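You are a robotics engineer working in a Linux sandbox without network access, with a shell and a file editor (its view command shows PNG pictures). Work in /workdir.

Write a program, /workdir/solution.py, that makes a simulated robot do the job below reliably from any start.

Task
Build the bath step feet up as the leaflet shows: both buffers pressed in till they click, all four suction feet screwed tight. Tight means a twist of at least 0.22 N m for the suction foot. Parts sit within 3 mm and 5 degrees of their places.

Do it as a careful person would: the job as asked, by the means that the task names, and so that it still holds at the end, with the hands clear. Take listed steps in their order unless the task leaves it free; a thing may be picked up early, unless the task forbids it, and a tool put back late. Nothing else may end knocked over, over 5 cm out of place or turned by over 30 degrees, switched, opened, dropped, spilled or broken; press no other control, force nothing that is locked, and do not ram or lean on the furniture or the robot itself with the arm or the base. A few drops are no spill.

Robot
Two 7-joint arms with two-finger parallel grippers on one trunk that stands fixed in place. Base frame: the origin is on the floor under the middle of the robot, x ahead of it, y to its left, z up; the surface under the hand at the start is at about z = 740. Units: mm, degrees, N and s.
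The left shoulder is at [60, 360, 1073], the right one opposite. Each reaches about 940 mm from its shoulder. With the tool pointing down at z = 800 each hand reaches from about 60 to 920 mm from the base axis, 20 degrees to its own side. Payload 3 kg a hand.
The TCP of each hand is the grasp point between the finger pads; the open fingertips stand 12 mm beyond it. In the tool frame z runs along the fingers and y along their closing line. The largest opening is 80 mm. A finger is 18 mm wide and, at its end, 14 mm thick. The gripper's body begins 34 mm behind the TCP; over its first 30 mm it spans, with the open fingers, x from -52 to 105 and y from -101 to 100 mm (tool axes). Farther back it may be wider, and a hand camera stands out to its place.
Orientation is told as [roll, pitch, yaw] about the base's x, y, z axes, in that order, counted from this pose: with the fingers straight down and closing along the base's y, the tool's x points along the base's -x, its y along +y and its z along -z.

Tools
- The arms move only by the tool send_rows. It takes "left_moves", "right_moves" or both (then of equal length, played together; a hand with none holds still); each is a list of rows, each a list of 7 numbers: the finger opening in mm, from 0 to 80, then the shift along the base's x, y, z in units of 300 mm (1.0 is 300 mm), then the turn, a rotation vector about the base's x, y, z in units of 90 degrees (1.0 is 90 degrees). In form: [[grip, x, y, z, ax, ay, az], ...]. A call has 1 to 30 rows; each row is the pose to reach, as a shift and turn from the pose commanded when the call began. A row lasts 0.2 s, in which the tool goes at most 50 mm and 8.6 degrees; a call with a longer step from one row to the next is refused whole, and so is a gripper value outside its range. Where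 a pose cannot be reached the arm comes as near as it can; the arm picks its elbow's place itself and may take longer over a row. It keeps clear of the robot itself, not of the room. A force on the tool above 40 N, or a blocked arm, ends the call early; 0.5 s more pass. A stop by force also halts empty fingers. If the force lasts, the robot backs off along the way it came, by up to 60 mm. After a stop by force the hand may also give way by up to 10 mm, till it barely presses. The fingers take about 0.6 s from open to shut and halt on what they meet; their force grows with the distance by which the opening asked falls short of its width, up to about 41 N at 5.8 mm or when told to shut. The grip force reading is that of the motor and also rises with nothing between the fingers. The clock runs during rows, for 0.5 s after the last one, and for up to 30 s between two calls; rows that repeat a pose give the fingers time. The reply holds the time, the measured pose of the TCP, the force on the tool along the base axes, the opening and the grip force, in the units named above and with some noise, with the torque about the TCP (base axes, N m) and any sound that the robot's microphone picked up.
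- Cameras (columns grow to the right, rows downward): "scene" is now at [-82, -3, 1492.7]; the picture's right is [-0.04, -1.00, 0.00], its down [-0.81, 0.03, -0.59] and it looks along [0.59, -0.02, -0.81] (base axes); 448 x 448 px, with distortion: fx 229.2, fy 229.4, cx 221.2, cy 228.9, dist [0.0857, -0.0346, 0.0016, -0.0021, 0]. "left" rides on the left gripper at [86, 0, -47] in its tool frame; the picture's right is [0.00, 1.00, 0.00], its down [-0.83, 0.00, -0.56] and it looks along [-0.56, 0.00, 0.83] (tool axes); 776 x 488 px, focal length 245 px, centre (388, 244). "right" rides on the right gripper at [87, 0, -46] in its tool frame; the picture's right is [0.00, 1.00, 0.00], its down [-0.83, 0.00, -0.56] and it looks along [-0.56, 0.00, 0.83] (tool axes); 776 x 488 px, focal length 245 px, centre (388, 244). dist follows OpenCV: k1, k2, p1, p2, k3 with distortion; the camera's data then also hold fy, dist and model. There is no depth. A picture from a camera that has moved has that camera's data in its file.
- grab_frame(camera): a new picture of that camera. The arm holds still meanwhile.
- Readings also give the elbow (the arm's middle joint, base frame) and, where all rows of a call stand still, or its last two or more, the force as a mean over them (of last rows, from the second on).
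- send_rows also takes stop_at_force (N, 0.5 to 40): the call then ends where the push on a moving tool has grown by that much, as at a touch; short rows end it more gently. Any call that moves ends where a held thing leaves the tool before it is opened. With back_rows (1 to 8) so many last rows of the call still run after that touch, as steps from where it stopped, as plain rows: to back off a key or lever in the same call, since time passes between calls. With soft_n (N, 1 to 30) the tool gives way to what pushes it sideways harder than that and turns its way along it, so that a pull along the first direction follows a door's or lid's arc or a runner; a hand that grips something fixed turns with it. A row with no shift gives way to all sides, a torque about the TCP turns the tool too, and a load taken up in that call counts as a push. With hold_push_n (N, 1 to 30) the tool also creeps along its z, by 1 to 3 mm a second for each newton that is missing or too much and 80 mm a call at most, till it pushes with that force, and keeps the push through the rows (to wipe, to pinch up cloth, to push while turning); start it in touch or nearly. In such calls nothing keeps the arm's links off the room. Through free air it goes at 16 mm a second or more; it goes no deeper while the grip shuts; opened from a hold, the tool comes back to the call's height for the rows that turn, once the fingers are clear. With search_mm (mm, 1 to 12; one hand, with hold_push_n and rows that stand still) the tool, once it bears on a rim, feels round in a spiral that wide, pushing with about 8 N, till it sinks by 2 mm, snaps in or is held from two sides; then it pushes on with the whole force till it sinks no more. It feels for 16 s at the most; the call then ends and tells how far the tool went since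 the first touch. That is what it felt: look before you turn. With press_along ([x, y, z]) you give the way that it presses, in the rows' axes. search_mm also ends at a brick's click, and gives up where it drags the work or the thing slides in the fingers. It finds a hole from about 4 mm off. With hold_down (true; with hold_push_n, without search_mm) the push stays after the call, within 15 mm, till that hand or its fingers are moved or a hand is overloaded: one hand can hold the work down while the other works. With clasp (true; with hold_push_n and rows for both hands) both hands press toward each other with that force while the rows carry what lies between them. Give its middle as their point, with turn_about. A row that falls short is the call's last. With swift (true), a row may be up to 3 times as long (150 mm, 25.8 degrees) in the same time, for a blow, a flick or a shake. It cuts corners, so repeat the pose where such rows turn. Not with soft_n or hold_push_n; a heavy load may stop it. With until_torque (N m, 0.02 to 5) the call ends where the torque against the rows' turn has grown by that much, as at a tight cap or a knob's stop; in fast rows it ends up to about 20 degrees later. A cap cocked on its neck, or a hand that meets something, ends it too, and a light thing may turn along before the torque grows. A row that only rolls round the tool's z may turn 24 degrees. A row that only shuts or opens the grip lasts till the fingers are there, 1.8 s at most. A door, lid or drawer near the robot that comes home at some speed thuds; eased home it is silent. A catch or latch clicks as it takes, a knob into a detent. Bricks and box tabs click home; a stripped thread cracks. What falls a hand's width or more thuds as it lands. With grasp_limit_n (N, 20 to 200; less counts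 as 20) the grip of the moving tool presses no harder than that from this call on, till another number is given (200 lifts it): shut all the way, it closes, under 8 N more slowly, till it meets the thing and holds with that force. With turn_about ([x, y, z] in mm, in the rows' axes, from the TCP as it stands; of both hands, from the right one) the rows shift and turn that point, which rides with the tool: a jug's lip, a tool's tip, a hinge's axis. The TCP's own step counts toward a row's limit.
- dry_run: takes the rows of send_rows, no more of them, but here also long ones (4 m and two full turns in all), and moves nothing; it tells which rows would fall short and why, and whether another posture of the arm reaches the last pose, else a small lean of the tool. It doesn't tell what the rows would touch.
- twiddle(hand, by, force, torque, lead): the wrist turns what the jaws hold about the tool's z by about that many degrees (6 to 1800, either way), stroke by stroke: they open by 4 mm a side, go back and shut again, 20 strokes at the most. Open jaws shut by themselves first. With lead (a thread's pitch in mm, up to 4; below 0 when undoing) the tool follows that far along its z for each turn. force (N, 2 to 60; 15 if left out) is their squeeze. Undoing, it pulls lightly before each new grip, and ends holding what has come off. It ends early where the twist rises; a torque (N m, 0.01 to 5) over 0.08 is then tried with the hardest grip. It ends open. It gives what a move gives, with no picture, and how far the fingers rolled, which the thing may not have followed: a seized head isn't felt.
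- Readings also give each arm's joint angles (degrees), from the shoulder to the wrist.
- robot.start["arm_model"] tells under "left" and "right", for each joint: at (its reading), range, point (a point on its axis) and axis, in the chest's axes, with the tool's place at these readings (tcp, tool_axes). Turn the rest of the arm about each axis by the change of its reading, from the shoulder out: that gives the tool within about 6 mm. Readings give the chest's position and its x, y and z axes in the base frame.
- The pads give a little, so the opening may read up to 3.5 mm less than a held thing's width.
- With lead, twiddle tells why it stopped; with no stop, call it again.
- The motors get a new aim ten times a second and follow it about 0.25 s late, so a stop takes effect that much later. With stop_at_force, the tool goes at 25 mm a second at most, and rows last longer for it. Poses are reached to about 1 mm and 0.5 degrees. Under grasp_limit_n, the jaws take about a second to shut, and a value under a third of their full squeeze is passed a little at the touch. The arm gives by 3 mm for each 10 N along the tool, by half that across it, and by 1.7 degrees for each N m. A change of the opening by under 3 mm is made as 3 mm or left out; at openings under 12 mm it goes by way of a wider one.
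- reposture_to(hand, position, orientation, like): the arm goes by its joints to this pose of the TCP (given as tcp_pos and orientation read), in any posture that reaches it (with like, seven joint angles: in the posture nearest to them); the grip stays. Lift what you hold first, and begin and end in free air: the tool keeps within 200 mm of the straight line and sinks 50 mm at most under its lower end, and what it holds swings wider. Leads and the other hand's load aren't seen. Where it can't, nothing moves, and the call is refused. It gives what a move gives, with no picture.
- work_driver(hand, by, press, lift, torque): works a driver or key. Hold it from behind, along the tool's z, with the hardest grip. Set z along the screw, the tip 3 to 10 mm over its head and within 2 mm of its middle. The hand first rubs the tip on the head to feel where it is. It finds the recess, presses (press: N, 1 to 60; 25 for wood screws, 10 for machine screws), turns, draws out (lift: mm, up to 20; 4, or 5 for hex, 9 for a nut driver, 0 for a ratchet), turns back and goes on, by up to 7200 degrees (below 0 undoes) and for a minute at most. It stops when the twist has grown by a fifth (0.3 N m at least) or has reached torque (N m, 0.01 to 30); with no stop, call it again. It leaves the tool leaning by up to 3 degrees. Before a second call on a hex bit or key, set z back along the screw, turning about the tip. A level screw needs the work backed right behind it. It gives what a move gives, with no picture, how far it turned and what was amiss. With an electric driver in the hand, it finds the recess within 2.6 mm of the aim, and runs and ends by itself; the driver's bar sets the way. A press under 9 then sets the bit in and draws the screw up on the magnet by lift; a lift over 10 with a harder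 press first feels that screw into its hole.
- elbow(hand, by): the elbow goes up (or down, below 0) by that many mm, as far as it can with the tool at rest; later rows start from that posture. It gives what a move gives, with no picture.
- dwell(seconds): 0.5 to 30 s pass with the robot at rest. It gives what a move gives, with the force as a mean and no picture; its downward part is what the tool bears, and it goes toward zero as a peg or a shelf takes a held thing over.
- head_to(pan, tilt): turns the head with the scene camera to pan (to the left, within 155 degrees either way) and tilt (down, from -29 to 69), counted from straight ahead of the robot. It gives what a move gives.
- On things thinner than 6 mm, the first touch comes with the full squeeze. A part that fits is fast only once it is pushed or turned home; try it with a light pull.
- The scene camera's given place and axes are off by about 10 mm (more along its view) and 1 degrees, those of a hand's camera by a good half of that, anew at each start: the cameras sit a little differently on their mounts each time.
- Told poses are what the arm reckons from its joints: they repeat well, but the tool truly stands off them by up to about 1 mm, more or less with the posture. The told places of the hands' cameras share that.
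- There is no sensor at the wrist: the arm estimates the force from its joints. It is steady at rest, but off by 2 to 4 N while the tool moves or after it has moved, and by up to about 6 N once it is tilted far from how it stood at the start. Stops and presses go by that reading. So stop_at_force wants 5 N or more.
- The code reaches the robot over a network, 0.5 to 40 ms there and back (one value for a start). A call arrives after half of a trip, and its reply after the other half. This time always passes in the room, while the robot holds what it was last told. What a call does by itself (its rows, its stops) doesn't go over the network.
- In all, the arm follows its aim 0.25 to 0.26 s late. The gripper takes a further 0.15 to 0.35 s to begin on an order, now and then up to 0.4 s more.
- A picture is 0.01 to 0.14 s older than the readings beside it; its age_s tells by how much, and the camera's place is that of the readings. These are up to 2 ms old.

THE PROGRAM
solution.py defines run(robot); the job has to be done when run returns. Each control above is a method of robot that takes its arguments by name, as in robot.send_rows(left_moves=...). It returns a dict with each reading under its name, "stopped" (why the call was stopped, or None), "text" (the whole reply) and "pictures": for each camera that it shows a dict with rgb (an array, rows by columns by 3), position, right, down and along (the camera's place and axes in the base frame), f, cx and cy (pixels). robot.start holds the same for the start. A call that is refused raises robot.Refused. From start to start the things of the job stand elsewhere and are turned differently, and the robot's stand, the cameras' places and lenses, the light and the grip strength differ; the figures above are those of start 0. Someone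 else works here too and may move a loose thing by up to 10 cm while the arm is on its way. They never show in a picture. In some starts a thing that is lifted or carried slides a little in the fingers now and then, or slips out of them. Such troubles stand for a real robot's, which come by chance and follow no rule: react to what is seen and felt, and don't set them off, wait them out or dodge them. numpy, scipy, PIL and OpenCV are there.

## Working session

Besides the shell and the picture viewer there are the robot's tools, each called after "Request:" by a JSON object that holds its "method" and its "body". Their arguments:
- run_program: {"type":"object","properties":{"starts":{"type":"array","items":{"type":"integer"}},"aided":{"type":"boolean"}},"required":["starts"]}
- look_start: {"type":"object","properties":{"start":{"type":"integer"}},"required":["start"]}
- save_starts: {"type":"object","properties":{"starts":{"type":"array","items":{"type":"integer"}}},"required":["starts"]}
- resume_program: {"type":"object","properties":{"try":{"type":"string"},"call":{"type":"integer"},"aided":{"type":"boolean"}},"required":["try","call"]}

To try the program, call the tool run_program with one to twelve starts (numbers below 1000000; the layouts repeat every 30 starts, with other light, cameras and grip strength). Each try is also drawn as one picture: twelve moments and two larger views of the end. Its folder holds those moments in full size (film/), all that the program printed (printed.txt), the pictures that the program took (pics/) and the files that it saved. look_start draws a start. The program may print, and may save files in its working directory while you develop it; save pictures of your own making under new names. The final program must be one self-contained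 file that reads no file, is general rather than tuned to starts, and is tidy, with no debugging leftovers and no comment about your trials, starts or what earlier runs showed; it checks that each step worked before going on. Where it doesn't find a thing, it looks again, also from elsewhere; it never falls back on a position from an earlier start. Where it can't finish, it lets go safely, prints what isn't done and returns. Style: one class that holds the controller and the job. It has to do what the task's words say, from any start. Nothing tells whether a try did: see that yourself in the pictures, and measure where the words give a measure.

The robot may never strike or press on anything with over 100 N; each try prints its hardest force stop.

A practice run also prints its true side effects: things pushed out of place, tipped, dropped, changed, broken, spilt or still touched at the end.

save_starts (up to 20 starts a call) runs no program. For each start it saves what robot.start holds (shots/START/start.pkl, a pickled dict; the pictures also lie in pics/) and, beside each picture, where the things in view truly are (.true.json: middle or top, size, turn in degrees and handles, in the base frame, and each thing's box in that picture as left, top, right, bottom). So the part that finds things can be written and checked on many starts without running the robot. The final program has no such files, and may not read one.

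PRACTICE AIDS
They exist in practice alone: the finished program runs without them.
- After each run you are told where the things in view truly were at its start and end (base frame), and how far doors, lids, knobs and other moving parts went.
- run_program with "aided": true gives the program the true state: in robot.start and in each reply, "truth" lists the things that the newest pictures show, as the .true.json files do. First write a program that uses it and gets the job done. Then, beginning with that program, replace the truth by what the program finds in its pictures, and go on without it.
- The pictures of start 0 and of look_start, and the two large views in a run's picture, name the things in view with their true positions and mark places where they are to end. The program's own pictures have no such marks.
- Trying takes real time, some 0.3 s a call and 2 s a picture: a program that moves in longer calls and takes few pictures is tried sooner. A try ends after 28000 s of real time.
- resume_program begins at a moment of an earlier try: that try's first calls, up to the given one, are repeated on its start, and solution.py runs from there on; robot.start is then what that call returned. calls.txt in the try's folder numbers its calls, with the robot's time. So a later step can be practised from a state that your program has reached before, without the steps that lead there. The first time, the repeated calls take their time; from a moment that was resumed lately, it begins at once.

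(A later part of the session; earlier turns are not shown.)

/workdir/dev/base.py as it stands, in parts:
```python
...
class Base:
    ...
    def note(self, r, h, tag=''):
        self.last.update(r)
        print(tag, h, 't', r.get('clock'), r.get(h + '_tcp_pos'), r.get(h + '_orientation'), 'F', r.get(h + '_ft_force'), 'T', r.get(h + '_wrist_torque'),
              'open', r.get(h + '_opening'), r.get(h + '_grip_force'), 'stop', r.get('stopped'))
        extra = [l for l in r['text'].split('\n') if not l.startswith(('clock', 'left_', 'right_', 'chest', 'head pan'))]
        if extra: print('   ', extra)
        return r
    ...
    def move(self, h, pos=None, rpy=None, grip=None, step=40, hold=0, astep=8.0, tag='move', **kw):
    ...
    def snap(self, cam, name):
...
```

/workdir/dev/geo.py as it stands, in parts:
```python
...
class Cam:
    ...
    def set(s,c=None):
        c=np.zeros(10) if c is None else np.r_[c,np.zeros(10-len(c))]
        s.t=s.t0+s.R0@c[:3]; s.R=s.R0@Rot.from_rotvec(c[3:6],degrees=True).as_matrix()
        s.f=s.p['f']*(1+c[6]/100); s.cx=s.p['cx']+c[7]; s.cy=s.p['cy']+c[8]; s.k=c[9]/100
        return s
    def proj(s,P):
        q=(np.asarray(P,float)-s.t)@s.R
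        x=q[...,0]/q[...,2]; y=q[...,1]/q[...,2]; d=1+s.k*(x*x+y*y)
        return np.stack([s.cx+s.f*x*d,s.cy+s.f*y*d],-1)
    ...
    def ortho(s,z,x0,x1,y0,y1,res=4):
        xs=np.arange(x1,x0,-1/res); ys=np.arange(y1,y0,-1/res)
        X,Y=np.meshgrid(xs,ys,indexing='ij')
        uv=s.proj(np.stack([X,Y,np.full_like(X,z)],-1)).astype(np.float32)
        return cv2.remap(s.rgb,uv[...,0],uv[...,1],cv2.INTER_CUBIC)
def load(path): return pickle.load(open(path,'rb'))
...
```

View /workdir/pics/a.png

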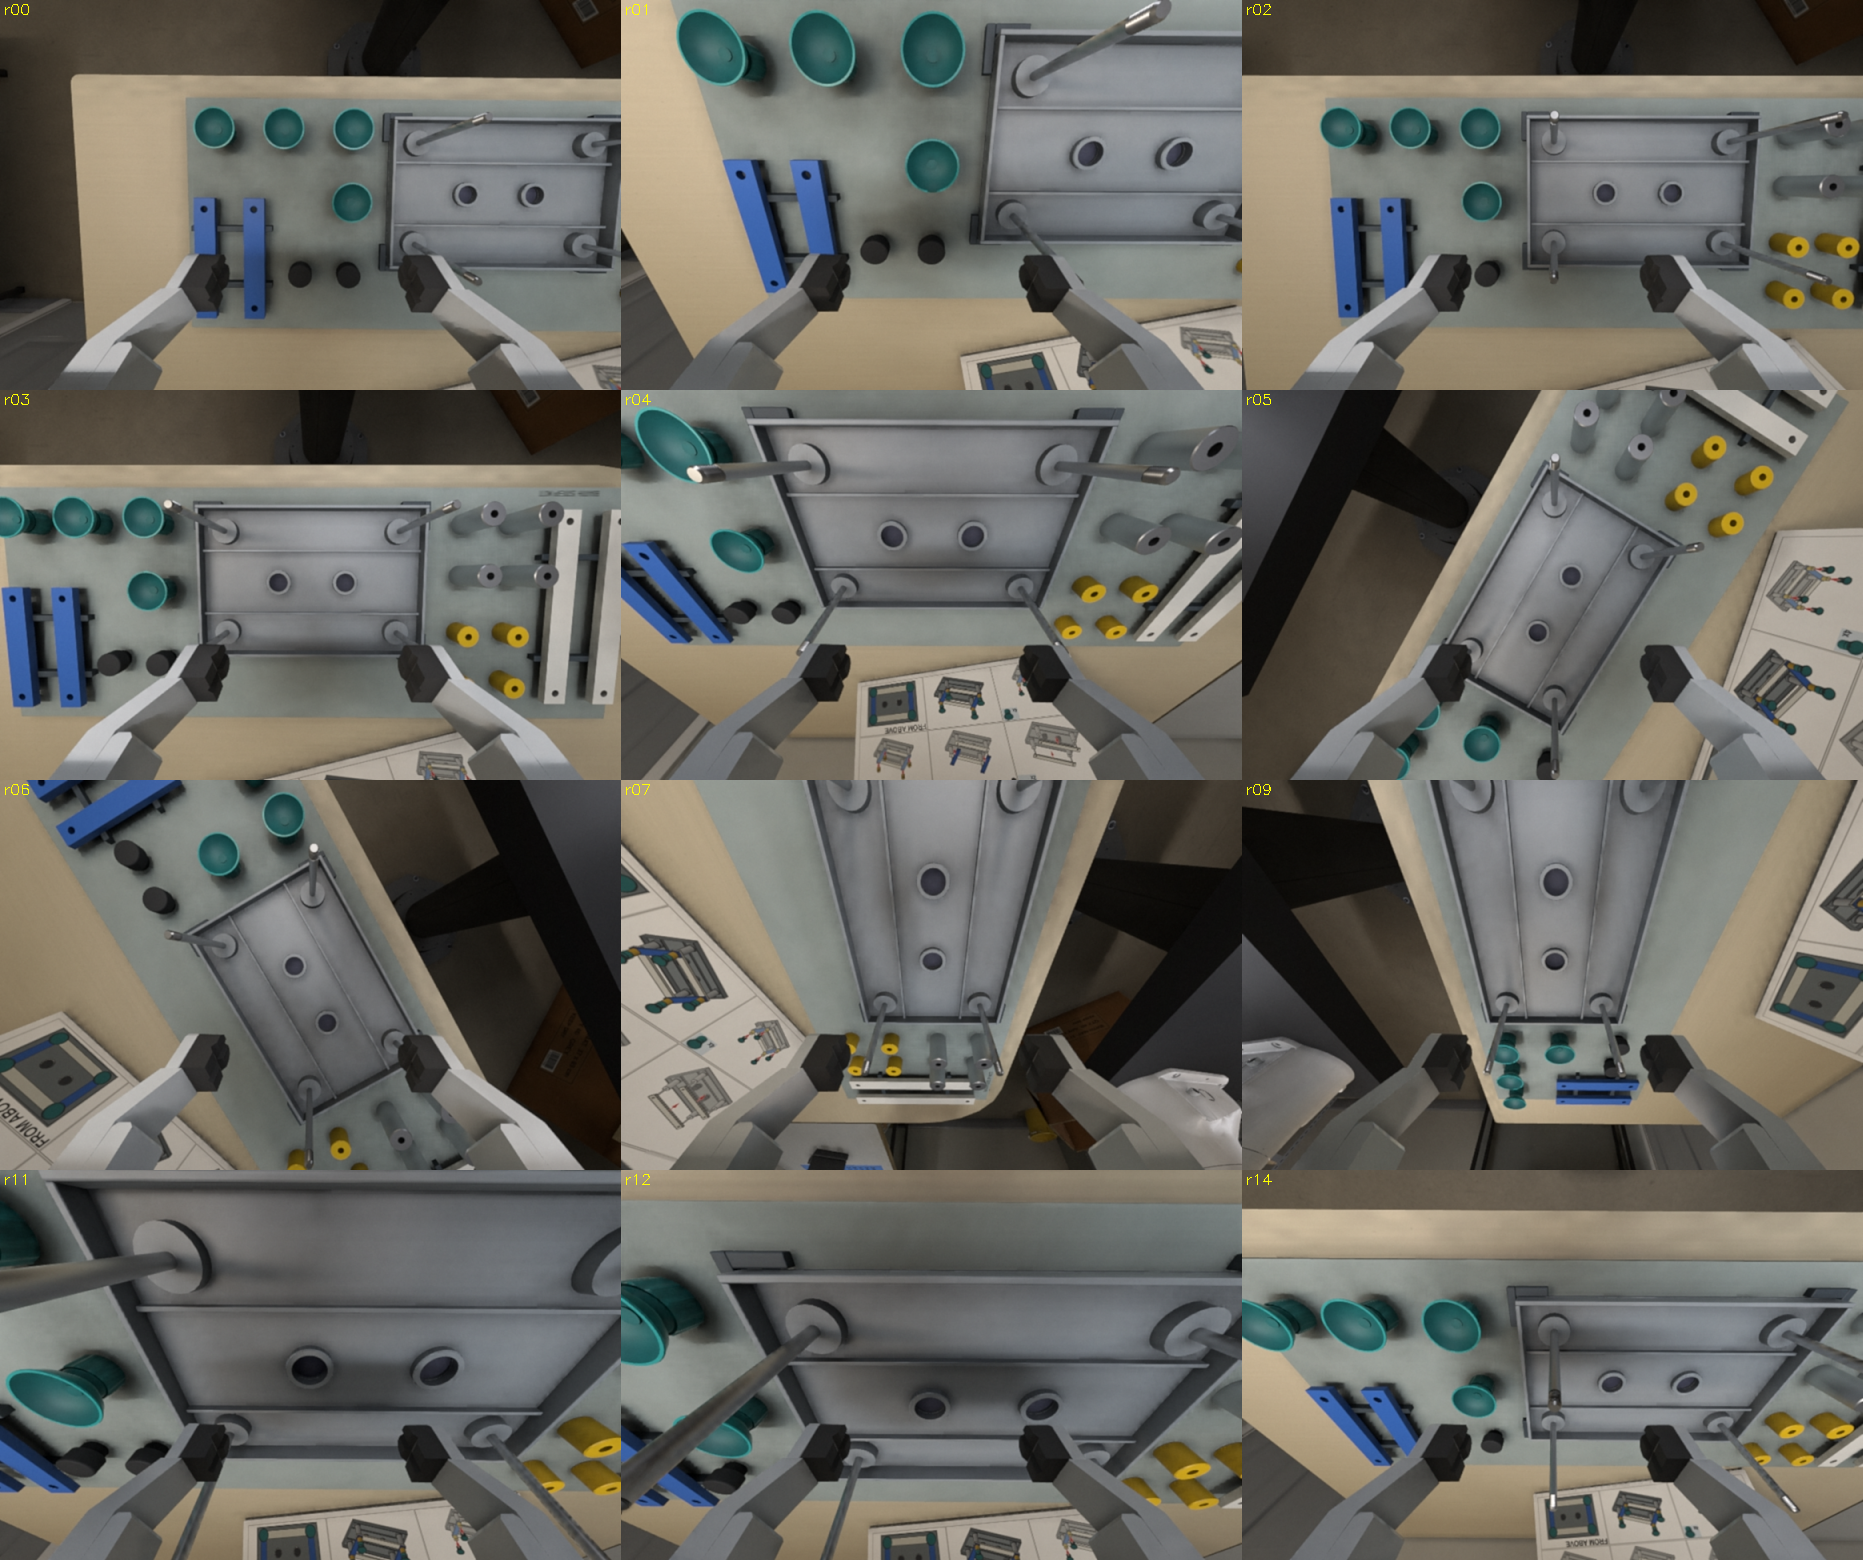

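View /workdir/pics/b.png

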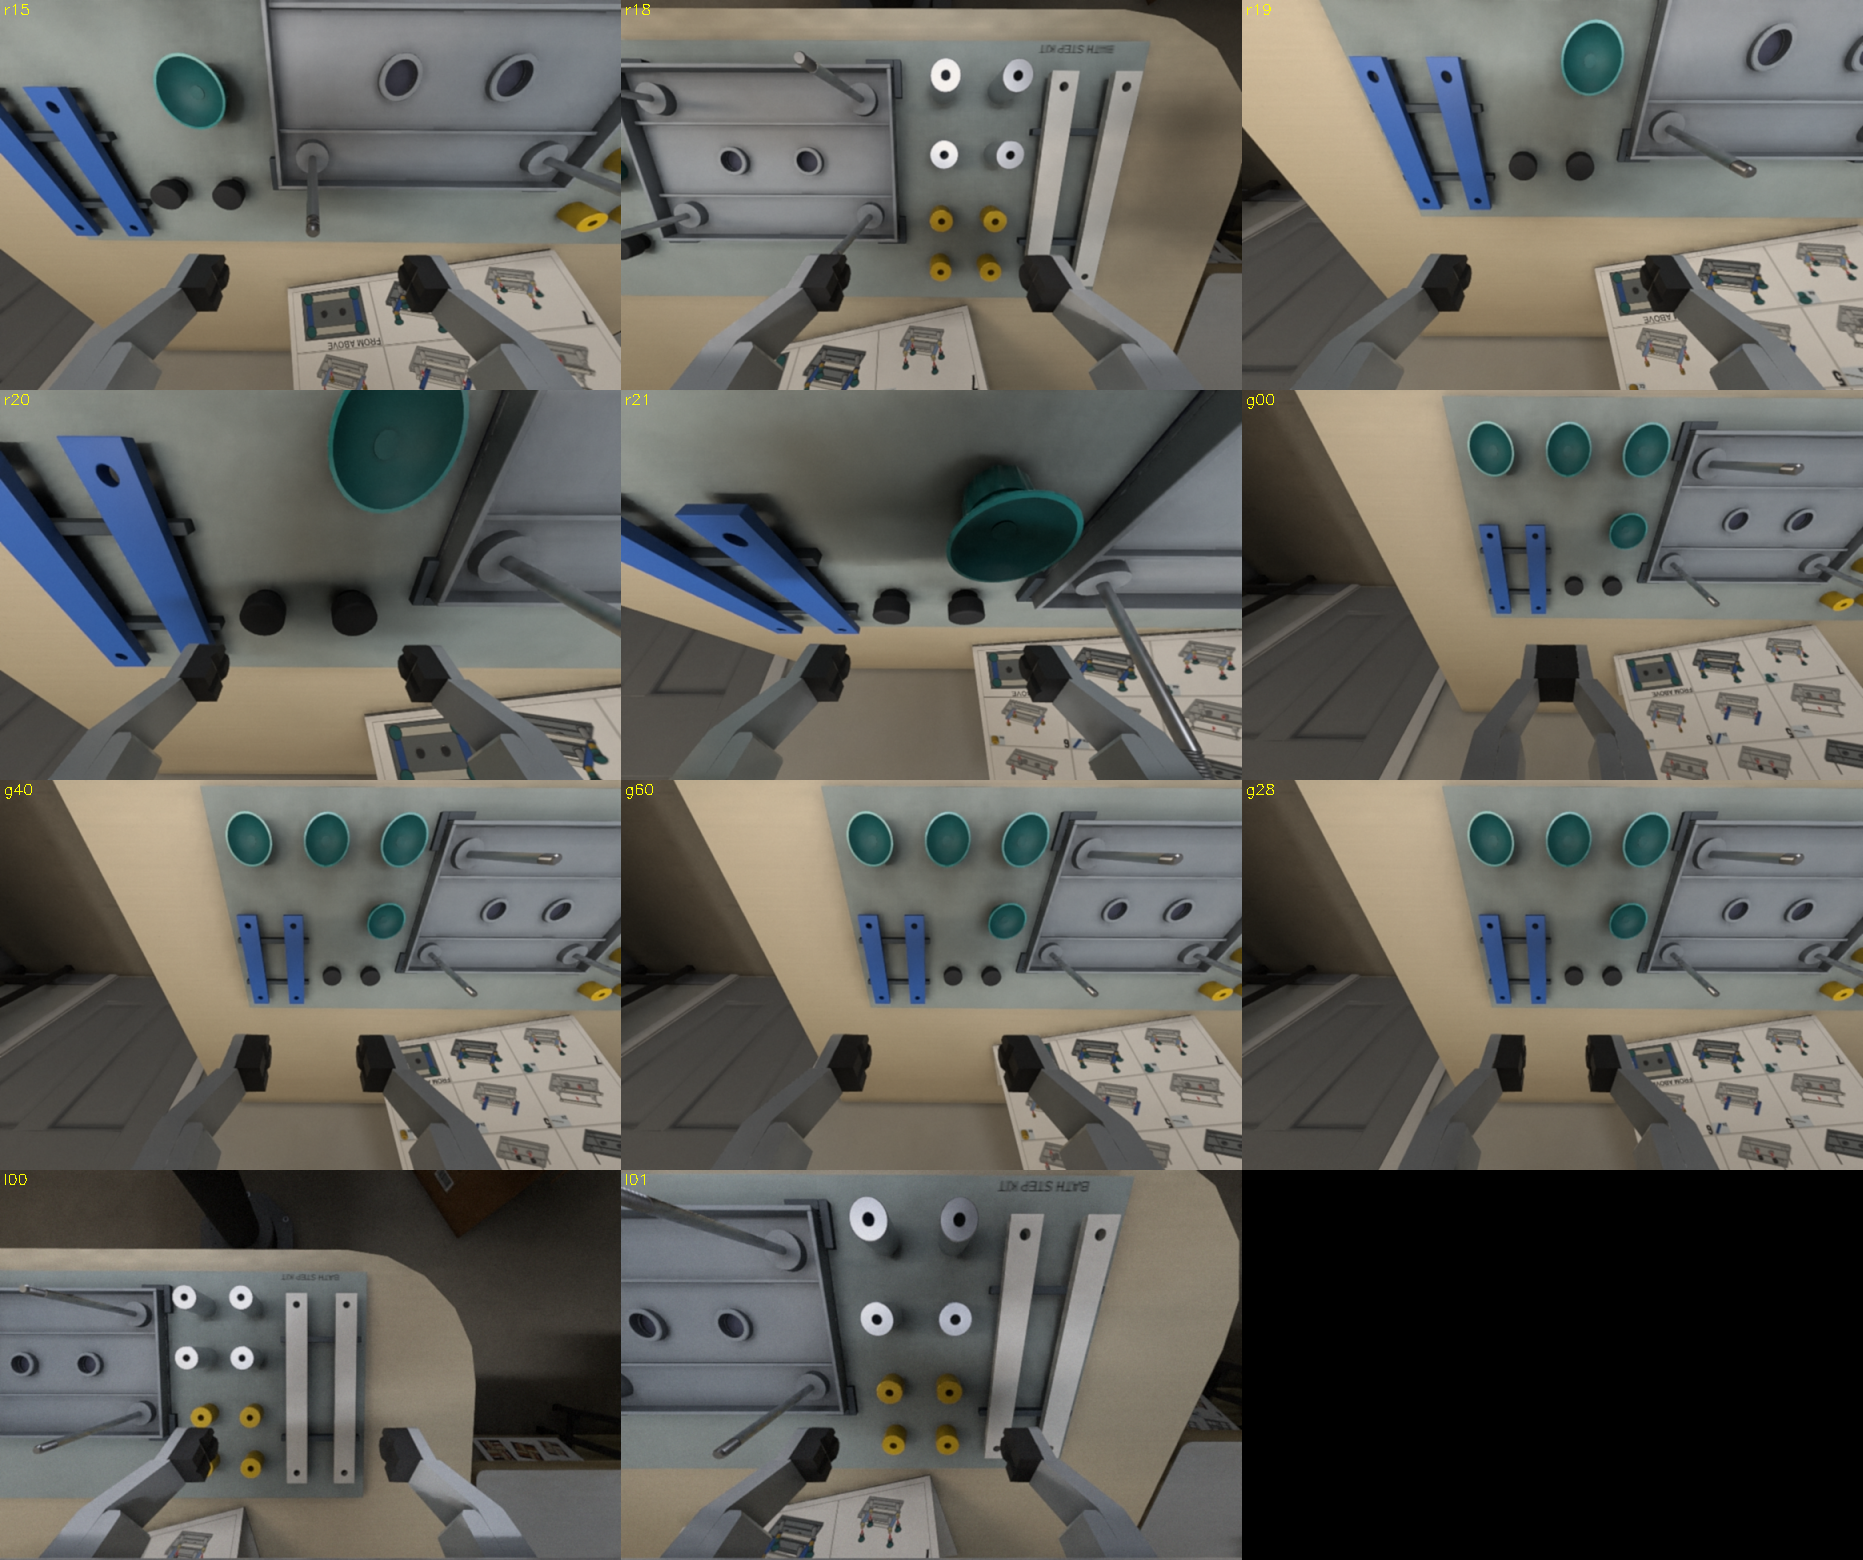

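```bash
cd /workdir/dev; cat > fit.py <<'EOF'
from geo import *
def circle(c,r,n=32):
    a=np.linspace(0,2*np.pi,n,endpoint=False)
    u=np.stack([np.cos(a),np.sin(a),0*a],1); t=np.stack([-np.sin(a),np.cos(a),0*a],1)
    return np.asarray(c,float)+r*u, t, u
def line(a,b,out,n=12):
    a=np.asarray(a,float);b=np.asarray(b,float)
    s=np.linspace(0.05,0.95,n)[:,None]; t=(b-a)/np.linalg.norm(b-a)
    return a+s*(b-a), np.tile(t,(n,1)), np.tile(out,(n,1)).astype(float)
def silh(cam,c,r,z0,z1,n=10):
    d=cam.t[:2]-np.asarray(c[:2]); L=np.linalg.norm(d); d=d/L
    ca=min(r/L,0.99); sa=np.sqrt(1-ca*ca); out=[]
    for sg in (1,-1):
        u=ca*d+sg*sa*np.array([-d[1],d[0]]); p=np.asarray(c[:2])+r*u
        out.append(line([*p,z0],[*p,z1],[*u,0],n))
    return tuple(np.vstack(x) for x in zip(*out))
def fingermask(shape):
    m=np.ones(shape[:2],np.uint8)
    cv2.fillPoly(m,[np.array([(30,488),(225,312),(295,312),(295,400),(240,410),(215,488)]),np.array([(746,488),(560,312),(492,312),(492,400),(540,410),(570,488)])],0)
    return m
def edges(cam,P,T,U,w,pol=0):
    if not hasattr(cam,'img'):
        cam.img=cv2.GaussianBlur(cam.rgb.astype(np.float32),(0,0),0.6); cam.mask=fingermask(cam.rgb.shape)
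    uv=cam.proj(P); t=cam.proj(P+0.1*T)-uv; n=np.stack([t[:,1],-t[:,0]],1); n/=np.linalg.norm(n,axis=1,keepdims=True)+1e-9
    n*=np.sign(np.sum(n*(cam.proj(P+0.1*U)-uv),1))[:,None]
    s=np.arange(-w-1,w+1.01,0.25)
    X=(uv[:,None,:]+s[None,:,None]*n[:,None,:]).astype(np.float32)
    prof=cv2.remap(cam.img,X[...,0],X[...,1],cv2.INTER_CUBIC)
    g=(prof[:,4:]-prof[:,:-4]); s=s[2:-2]
    m=np.linalg.norm(g,axis=2)
    if pol: m=m*(np.sign(g.sum(2))==pol)
    k=np.argmax(m*np.exp(-0.5*(s/(1.2*w))**2),1); i=np.arange(len(P))
    k=np.clip(k,2,len(s)-3)
    for _ in range(3):
        k=np.clip(k+np.argmax(np.stack([m[i,k-1],m[i,k],m[i,k+1]]),0)-1,2,len(s)-3)
    a,b,c=m[i,k-2],m[i,k],m[i,k+2]
    off=s[k]+0.5*np.clip(0.5*(a-c)/np.minimum(a-2*b+c,-1e-6),-1,1)
    H,W=cam.mask.shape
    depth=((P-cam.t)@cam.R)[:,2]
    ok=(uv[:,0]>w+2)&(uv[:,0]<W-w-3)&(uv[:,1]>w+2)&(uv[:,1]<H-w-3)&(depth>20)
    ok&=cam.mask[np.clip(uv[:,1].astype(int),0,H-1),np.clip(uv[:,0].astype(int),0,W-1)]>0
    ok&=(b>6)&(k>2)&(k<len(s)-3)
    return uv+off[:,None]*n,n,ok*np.minimum(b/25,1)
def fit(cams,model,x0,ws=(6,4,3,2,1.5),prior=None,verbose=False):
    x=np.array(x0,float)
    for w in ws:
        obs=[[edges(c,*cv[:3],w,cv[3] if len(cv)>3 else 0) for cv in model(x,c,i)] for i,c in enumerate(cams)]
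        obs=[tuple(np.concatenate(z) for z in zip(*o)) for o in obs]
        def res(x):
            out=[]
            for i,(c,(tg,n,wt)) in enumerate(zip(cams,obs)):
                P=np.vstack([cv[0] for cv in model(x,c,i)]); k=wt>0
                out.append(wt[k]*np.sum(n[k]*(c.proj(P[k])-tg[k]),1))
            if prior: out.append(prior(x))
            return np.concatenate(out)
        r=least_squares(res,x,loss='cauchy',f_scale=w/5,max_nfev=8,x_scale='jac'); x=r.x
        if verbose: print(w,len(r.fun),np.median(np.abs(r.fun)).round(3))
    return x
def draw(cam,curves,s=2):
    im=cv2.resize(cam.rgb[...,::-1],None,fx=s,fy=s,interpolation=cv2.INTER_CUBIC)
    for cv in curves:
        for u,v in cam.proj(cv[0]):
            if abs(u)<2000 and abs(v)<2000: cv2.circle(im,(int(round((u+.5)*s-.5)),int(round((v+.5)*s-.5))),1,(0,0,255),-1)
    return im
EOF
cat > m1.py <<'EOF'
from fit import *
np.set_printoptions(precision=2,suppress=True,linewidth=200)
d='../runs/004_start0/'
def parts(g):
    cv=[]
    for x,y in [(630,160),(630,225),(700,160),(700,225)]: cv+=[(*circle([x,y,776],g[0],16),1)]
    for x,y in [(480,160),(480,225),(550,160),(550,225)]: cv+=[(*circle([x,y,802],g[1],16),1)]
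    for x,y in [(480,-250),(480,-335),(480,-420),(570,-250)]: cv+=[circle([x,y,g[3]],g[2],32)]
    for y in (287,353):
        for s in (-1,1): cv+=[(*circle([595+s*g[5],y,770],g[4],16),1)]
    for y in (-377,-443):
        for s in (-1,1): cv+=[(*circle([650+s*g[6],y,770],g[4],16),1)]
    return cv
for names in (['r00','r01','r02','r03','r04','r05','r06','r18','r19','r15','r14','r20'],['l00','l01','l02','l03','l04','l05','l06','l10']):
    cams=[Cam(load(d+n+'.pkl')) for n in names]
    def model(x,c,i):
        c.set(x[:10]); return parts(x[10:])
    x0=np.r_[np.zeros(10),4.8,4.8,25,785,4.8,118,70]
    x=fit(cams,model,x0,ws=(8,6),prior=lambda x:np.r_[x[6:10]*30,(x[10:]-x0[10:])*10],verbose=True)
    x=fit(cams,model,x,ws=(4,3,2,1.5),verbose=True)
    print(x)
    np.save('cal_%s.npy'%names[0][0],x[:10])
    cv2.imwrite('../pics/%s.png'%names[0][0],draw(cams[3],model(x,cams[3],3)))
EOF
python3 m1.py
```

```text
8 1227 1.488
6 1851 0.61
4 1888 0.337
3 2106 0.27
2 2085 0.242
1.5 2092 0.237
[ -0.17   6.9    8.03   0.47  -0.07  -0.27   0.08   0.65  -1.37  -0.09   4.03   4.09  22.89 785.97   4.36 115.18  68.03]
8 1004 1.302
6 1559 0.256
4 1631 0.237
3 1631 0.212
2 1616 0.2
1.5 1626 0.199
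[  5.96   5.03   1.68   0.85   0.24  -0.01   0.12  -0.28   0.2   -0.02   3.97   4.08  22.85 785.96   4.34 115.05  67.86]
```

```bash
cd /workdir/dev; cat > m2.py <<'EOF'
from fit import *
np.set_printoptions(precision=2,suppress=True,linewidth=200)
d='../runs/004_start0/'
cal=np.load('cal_r.npy')
c={i:Cam(load(d+'r%02d.pkl'%i),cal) for i in range(22)}
ims=[]
for i,z in ((3,770),(4,770)):
    o=c[i].ortho(z,440,680,-220,120,4)[...,::-1].copy()
    for x in range(440,681,20): cv2.line(o,(0,(680-x)*4),(10,(680-x)*4),(0,255,255)); cv2.putText(o,str(x),(12,(680-x)*4+4),0,.4,(0,255,255))
    for y in range(-220,121,20): cv2.line(o,((120-y)*4,0),((120-y)*4,10),(0,255,255)); cv2.putText(o,str(y),((120-y)*4-10,22),0,.4,(0,255,255))
    ims.append(o)
cv2.imwrite('../pics/a.png',np.vstack(ims))
EOF
python3 m2.py
```

```text
(no output)
```

View /workdir/pics/a.png

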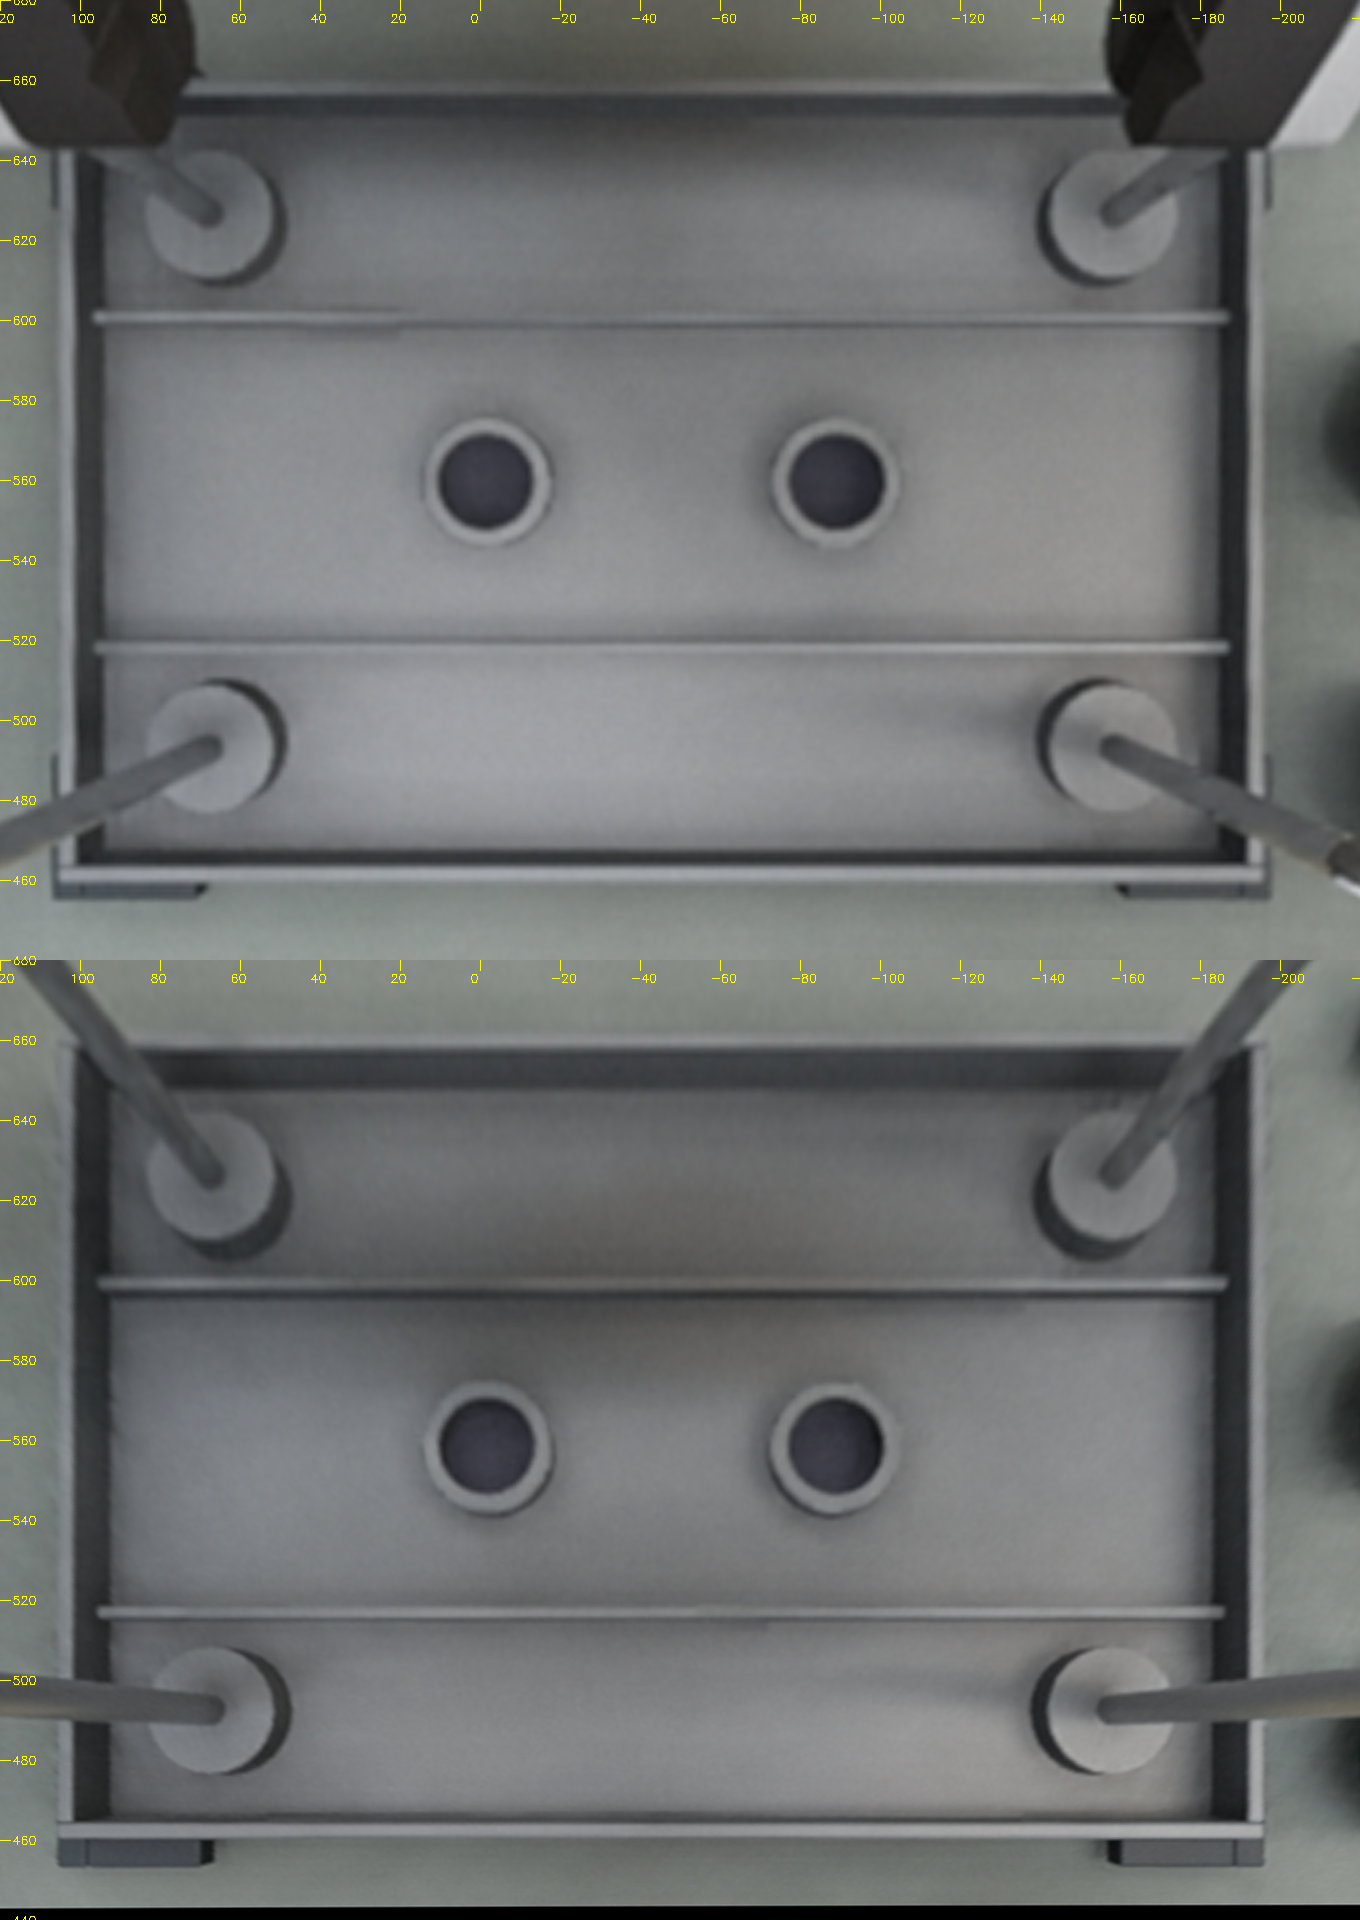

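```bash
cd /workdir/dev; cat > m3.py <<'EOF'
from fit import *
np.set_printoptions(precision=2,suppress=True,linewidth=200)
d='../runs/004_start0/'
cal=np.load('cal_r.npy')
cams=[Cam(load(d+'r%02d.pkl'%i),cal) for i in [0,1,2,3,4,5,6,7,9,11,12,14,15,16,17,18,19,20,21]]
def sock(x,c,i): return [(*circle([x[0],x[1]+s*x[2],x[3]],x[4],32),1) for s in (-1,1)]
print('socket',fit(cams,sock,[560,-45,45,765,12.3],ws=(4,3,2,1.5),verbose=False))
def boss(x,c,i): return [(*circle([x[0]+a*x[2],x[1]+b*x[3],x[4]],x[5],32),-1) for a in (-1,1) for b in (-1,1)]
print('boss',fit(cams,boss,[560,-45,68,115,766,16],ws=(3,2,1.5)))
def rods(x,c,i): return [silh(c,[x[0]+a*x[2],x[1]+b*x[3]],x[4],775,850,16) for a in (-1,1) for b in (-1,1)]
print('rods',fit(cams,rods,[560,-45,68,115,3.5],ws=(3,2,1.5)))
def rim(x,c,i):
    a,b=x[2],x[3]; P=[[x[0]+s*a,x[1]+t*b,x[4]] for s,t in [(-1,-1),(-1,1),(1,1),(1,-1)]]
    O=[[-1,0,0],[0,1,0],[1,0,0],[0,-1,0]]
    return [(*line(P[k],P[(k+1)%4],O[k],20),1) for k in range(4)]
print('rim inner',fit(cams,rim,[560,-45,97,147,772],ws=(3,2,1.5)))
def floor(x,c,i): return [(*cv[:3],-1) for cv in rim(x,c,i)]
print('floor',fit(cams,floor,[560,-45,97,147,760],ws=(3,2,1.5)))
def buf(x,c,i): return [circle([x[0],x[1],x[4]],x[5],32),circle([x[2],x[3],x[4]],x[5],32)]
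x=fit(cams,buf,[670,-250,670,-310,774,14],ws=(6,4,3,2,1.5)); print('buf',x)
ims=[]
for k in (10,12,15,17,18):
    pass
def lines(c,ctr,zs,rs,s=8,half=45):
    u,v=c.proj([*ctr,np.mean(zs)]).astype(int)
    im=draw(c,[circle([*ctr,z],r,24) for z,r in zip(zs,rs)],s)
    im=cv2.copyMakeBorder(im,half*s,half*s,half*s,half*s,0)
    return im[v*s:(v+2*half)*s,u*s:(u+2*half)*s]
C={i:Cam(load(d+'r%02d.pkl'%i),cal) for i in range(22)}
row1=[lines(C[15],(628,-160),[866],[3.5],6),lines(C[16],(628,70),[866],[3.5],6),lines(C[14],(492,-160),[866],[3.5],6)]
row2=[lines(C[21],x[:2],[752,774],[11,14],6),lines(C[20],x[:2],[752,774],[11,14],6),lines(C[11],(560,-90),[764],[12.3],6)]
cv2.imwrite('../pics/a.png',np.vstack([np.hstack(row1),np.hstack(row2)]))
EOF
python3 m3.py
```

```text
socket [560.36 -45.2   45.05 763.61  12.43]
boss [560.33 -45.28  68.09 115.07 765.79  16.1 ]
rods [560.36 -45.07  68.08 115.06   3.9 ]
rim inner [560.14 -45.32  96.18 146.22 771.23]
floor [560.34 -45.31  96.02 145.98 757.44]
buf [ 669.81 -250.35  669.85 -315.16  775.18   15.42]
```

View /workdir/pics/a.png

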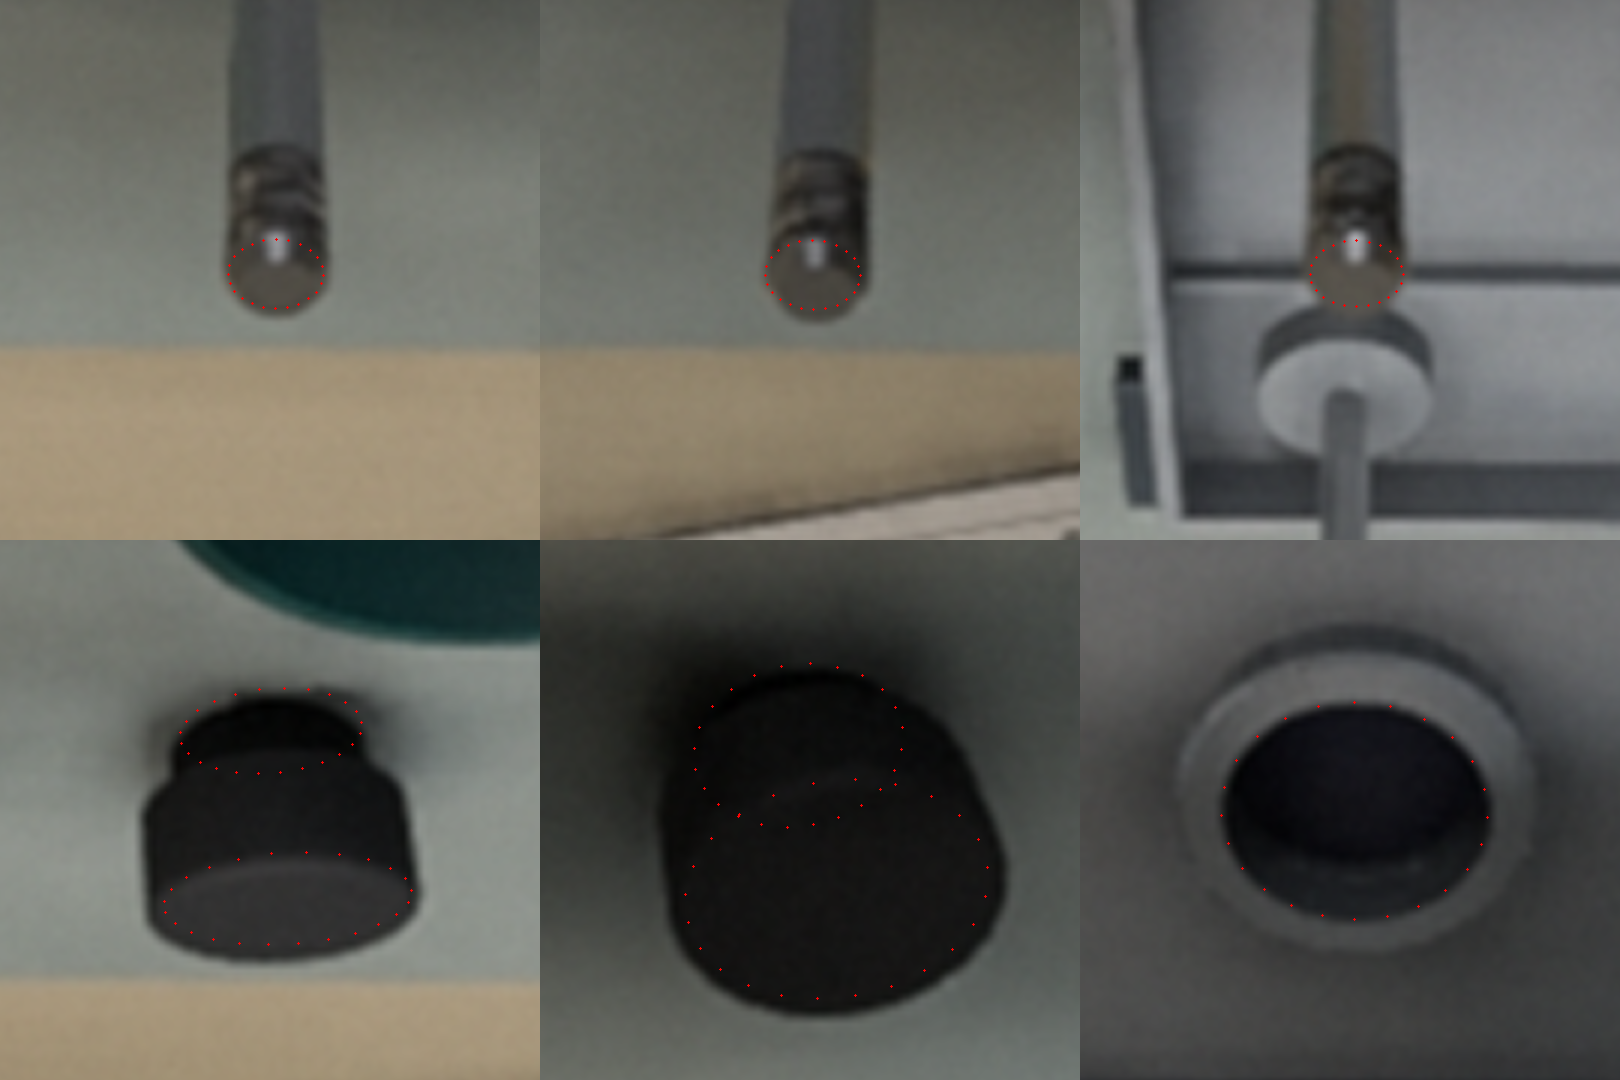

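```bash
cd /workdir; sed -i 's/if not l.startswith((.clock./if "joints allow" not in l and not l.startswith(("clock"/' dev/base.py; cat dev/base.py > solution.py; cat >> solution.py <<'EOF'

def run(robot):
    b = Base(robot)
    b.move('left', [560, 400, 1000], [0,0,0])
    R='right'
    for k,(p,s) in enumerate([((670,-250),(560,0)),((670,-315),(560,-90))]):
        b.move(R,[*p,920],[0,0,0],grip=48)
        b.move(R,[*p,800],hold=1)
        b.move(R,[*p,775],hold=1,step=15)
        b.snap(R,f'b{k}_open')
        b.move(R,grip=0,hold=1,tag='shut')
        b.move(R,[*p,920],hold=1)
        b.snap(R,f'b{k}_held')
        b.move(R,[*s,920])
        b.move(R,[*s,795],hold=2)
        b.snap(R,f'b{k}_over')
        b.move(R,[*s,770],step=3,stop_at_force=6,tag='touch')
        b.note(robot.dwell(seconds=0.5),R,'dwell')
        b.move(R,[*s,765],step=1,stop_at_force=30,tag='press')
        b.note(robot.dwell(seconds=0.5),R,'dwell')
        b.snap(R,f'b{k}_in')
        b.move(R,grip=48,tag='open')
        b.move(R,[*s,830],hold=1)
        b.snap(R,f'b{k}_done')
        b.move(R,[*s,920])
    b.move(R,[560,-420,1000])
    L='left'
    for k,(p,s) in enumerate([((480,160),(492,-160)),((550,160),(628,-160))]):
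        b.move(L,[*p,940],[0,0,0],grip=46)
        b.move(L,[*p,830],hold=1)
        b.move(L,[*p,800],hold=1,step=15)
        b.snap(L,f't{k}_open')
        b.move(L,grip=0,hold=1,tag='shut')
        b.move(L,[*p,940],hold=1)
        b.snap(L,f't{k}_held')
        b.move(L,[*s,940])
        b.move(L,[*s,920],hold=2)
        b.snap(L,f't{k}_over')
        b.move(L,[*s,900],step=3,stop_at_force=8,tag='touch')
        b.note(robot.dwell(seconds=0.5),L,'dwell')
        if b.pos[L][2]>905: return
        b.move(L,[*s,814],step=5,stop_at_force=8,tag='down')
        b.note(robot.dwell(seconds=0.5),L,'dwell')
        b.snap(L,f't{k}_in')
        b.move(L,b.pos[L]+[0,0,3],hold=1)
        b.move(L,grip=46,tag='open')
        b.move(L,[*s,940],hold=1)
        b.snap(L,f't{k}_done')
EOF
```

```text
(no output)
```

Request:
{"method": "run_program", "body": {"starts": [0], "aided": true}}

```text
start 0: the program ran to its end; ended at 95 s after 78 calls; force stops 2, the hardest at 96 N; side effects: none; picture: runs/005_start0/film.png
truly, at the start (base frame, mm): leg tube middle [480.0, 160.0, 777.0], turned -90.0 degrees; spacer middle [630.0, 160.0, 764.0], turned -90.0 degrees; leg tube middle [480.0, 225.0, 777.0], turned -90.0 degrees; spacer middle [630.0, 225.0, 764.0], turned -90.0 degrees; leg tube middle [550.0, 160.0, 777.0], turned -90.0 degrees; spacer middle [700.0, 160.0, 764.0], turned -90.0 degrees; leg tube middle [550.0, 225.0, 777.0], turned -90.0 degrees; spacer middle [700.0, 225.0, 764.0], turned -90.0 degrees; long brace middle [595.0, 353.0, 766.0], turned 0.0 degrees; cross brace middle [650.0, -377.0, 766.0], turned 0.0 degrees; long brace middle [595.0, 287.0, 766.0], turned 0.0 degrees; cross brace middle [650.0, -443.0, 766.0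], turned 0.0 degrees; suction foot middle [480.0, -250.0, 769.0], turned -90.0 degrees; suction foot middle [480.0, -335.0, 769.0], turned -90.0 degrees; suction foot middle [570.0, -250.0, 769.0], turned -90.0 degrees; suction foot middle [480.0, -420.0, 769.0], turned -90.0 degrees
truly, at the end (base frame, mm): leg tube middle [480.0, 160.0, 777.0], turned -90.0 degrees; spacer middle [630.0, 160.0, 764.0], turned -90.0 degrees; leg tube middle [480.0, 225.0, 777.0], turned -90.0 degrees; spacer middle [630.0, 225.0, 764.0], turned -90.0 degrees; leg tube middle [593.0, 211.0, 777.0], turned -90.0 degrees; spacer middle [700.0, 160.0, 764.0], turned -90.0 degrees; leg tube middle [550.0, 225.0, 777.0], turned -90.0 degrees; spacer middle [700.0, 225.0, 764.0], turned -90.0 degrees; long brace middle [595.0, 353.0, 766.0], turned 0.0 degrees; cross brace middle [650.0, -377.0, 766.0], turned 0.0 degrees; long brace middle [595.0, 287.0, 766.0], turned 0.0 degrees; cross brace middle [650.0, -443.0, 766.0], turned 0.0 degrees; suction foot middle [480.0, -250.0, 769.0], turned -90.0 degrees; suction foot middle [480.0, -335.0, 769.0], turned -90.0 degrees; suction foot middle [570.0, -250.0, 769.0], turned -90.0 degrees; suction foot middle [480.0, -420.0, 769.0], turned -90.0 degrees
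]
move left t 77.8 [549.0, 159.3, 829.4] [0.3, 0.2, -0.2] F [-1.2, 1.0, 1.0] T [-0.08, -0.07, 0.08] open 45.6 0.1 stop None
    ['stops so far: 2, the hardest at 96 N']
move left t 79.0 [550.0, 159.5, 799.5] [0.3, 0.1, -0.2] F [-0.8, 1.7, 0.8] T [-0.12, -0.01, 0.07] open 45.6 0.0 stop None
    ['stops so far: 2, the hardest at 96 N']
shut left t 80.6 [549.8, 159.5, 799.5] [0.3, 0.1, -0.2] F [-0.9, 1.6, 0.8] T [-0.11, -0.04, 0.06] open 0.0 32.2 stop None
    ['stops so far: 2, the hardest at 96 N']
move left t 82.2 [549.8, 160.0, 940.4] [0.3, 0.1, -0.2] F [0.5, 1.2, 0.0] T [-0.15, 0.06, -0.03] open 0.0 32.1 stop None
    ['stops so far: 2, the hardest at 96 N']
move left t 84.6 [628.1, -159.3, 939.5] [0.3, 0.2, -0.1] F [0.1, 0.3, 0.2] T [-0.01, 0.02, -0.05] open 0.0 31.6 stop None
    ['stops so far: 2, the hardest at 96 N']
move left t 85.8 [627.8, -159.7, 919.8] [0.2, 0.1, -0.1] F [-0.1, 0.0, -1.2] T [0.01, 0.02, 0.03] open 0.0 32.3 stop None
    ['stops so far: 2, the hardest at 96 N']
touch left t 87.8 [628.0, -160.7, 899.9] [0.2, 0.1, -0.1] F [0.5, 0.2, -0.2] T [-0.04, 0.18, 0.07] open 0.0 31.0 stop None
    ['stops so far: 2, the hardest at 96 N']
dwell left t 88.8 [627.9, -160.6, 899.6] [0.2, 0.1, -0.1] F [0.5, 0.1, -0.3] T [-0.01, 0.17, 0.08] open 0.0 31.8 stop None
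    ['stops so far: 2, the hardest at 96 N']
down left t 90.7 [628.1, -160.3, 880.7] [0.2, 0.1, -0.1] F [0.4, 0.3, 0.2] T [-0.07, -0.02, 0.0] open 0.0 31.9 stop stopped in row 6 (left hand): the force on the tool changed by as much as was asked; the commanded pose now lies on the row's line, as far along as the tool got
    ['stops so far: 2, the hardest at 96 N', "stopped in row 6 (left hand): the force on the tool changed by as much as was asked; the commanded pose now lies on the row's line, as far along as the tool got"]
dwell left t 91.7 [628.1, -160.2, 880.7] [0.1, 0.1, -0.1] F [0.0, 0.5, -0.3] T [-0.06, -0.01, 0.02] open 0.0 32.0 stop None
    ['stops so far: 2, the hardest at 96 N']
move left t 92.7 [627.8, -160.2, 883.4] [0.2, 0.1, -0.1] F [0.3, 1.3, -1.3] T [-0.18, -0.02, -0.04] open 0.0 31.7 stop None
    ['stops so far: 2, the hardest at 96 N']
open left t 94.1 [627.9, -160.2, 883.5] [0.1, 0.1, -0.1] F [0.3, 1.3, -1.1] T [-0.17, -0.02, -0.04] open 45.6 0.0 stop None
    ['stops so far: 2, the hardest at 96 N']
move left t 95.2 [627.4, -159.7, 940.1] [0.1, 0.1, -0.1] F [-0.5, 0.4, -1.2] T [-0.08, 0.0, -0.05] open 45.6 0.2 stop None
    ['stops so far: 2, the hardest at 96 N']
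```

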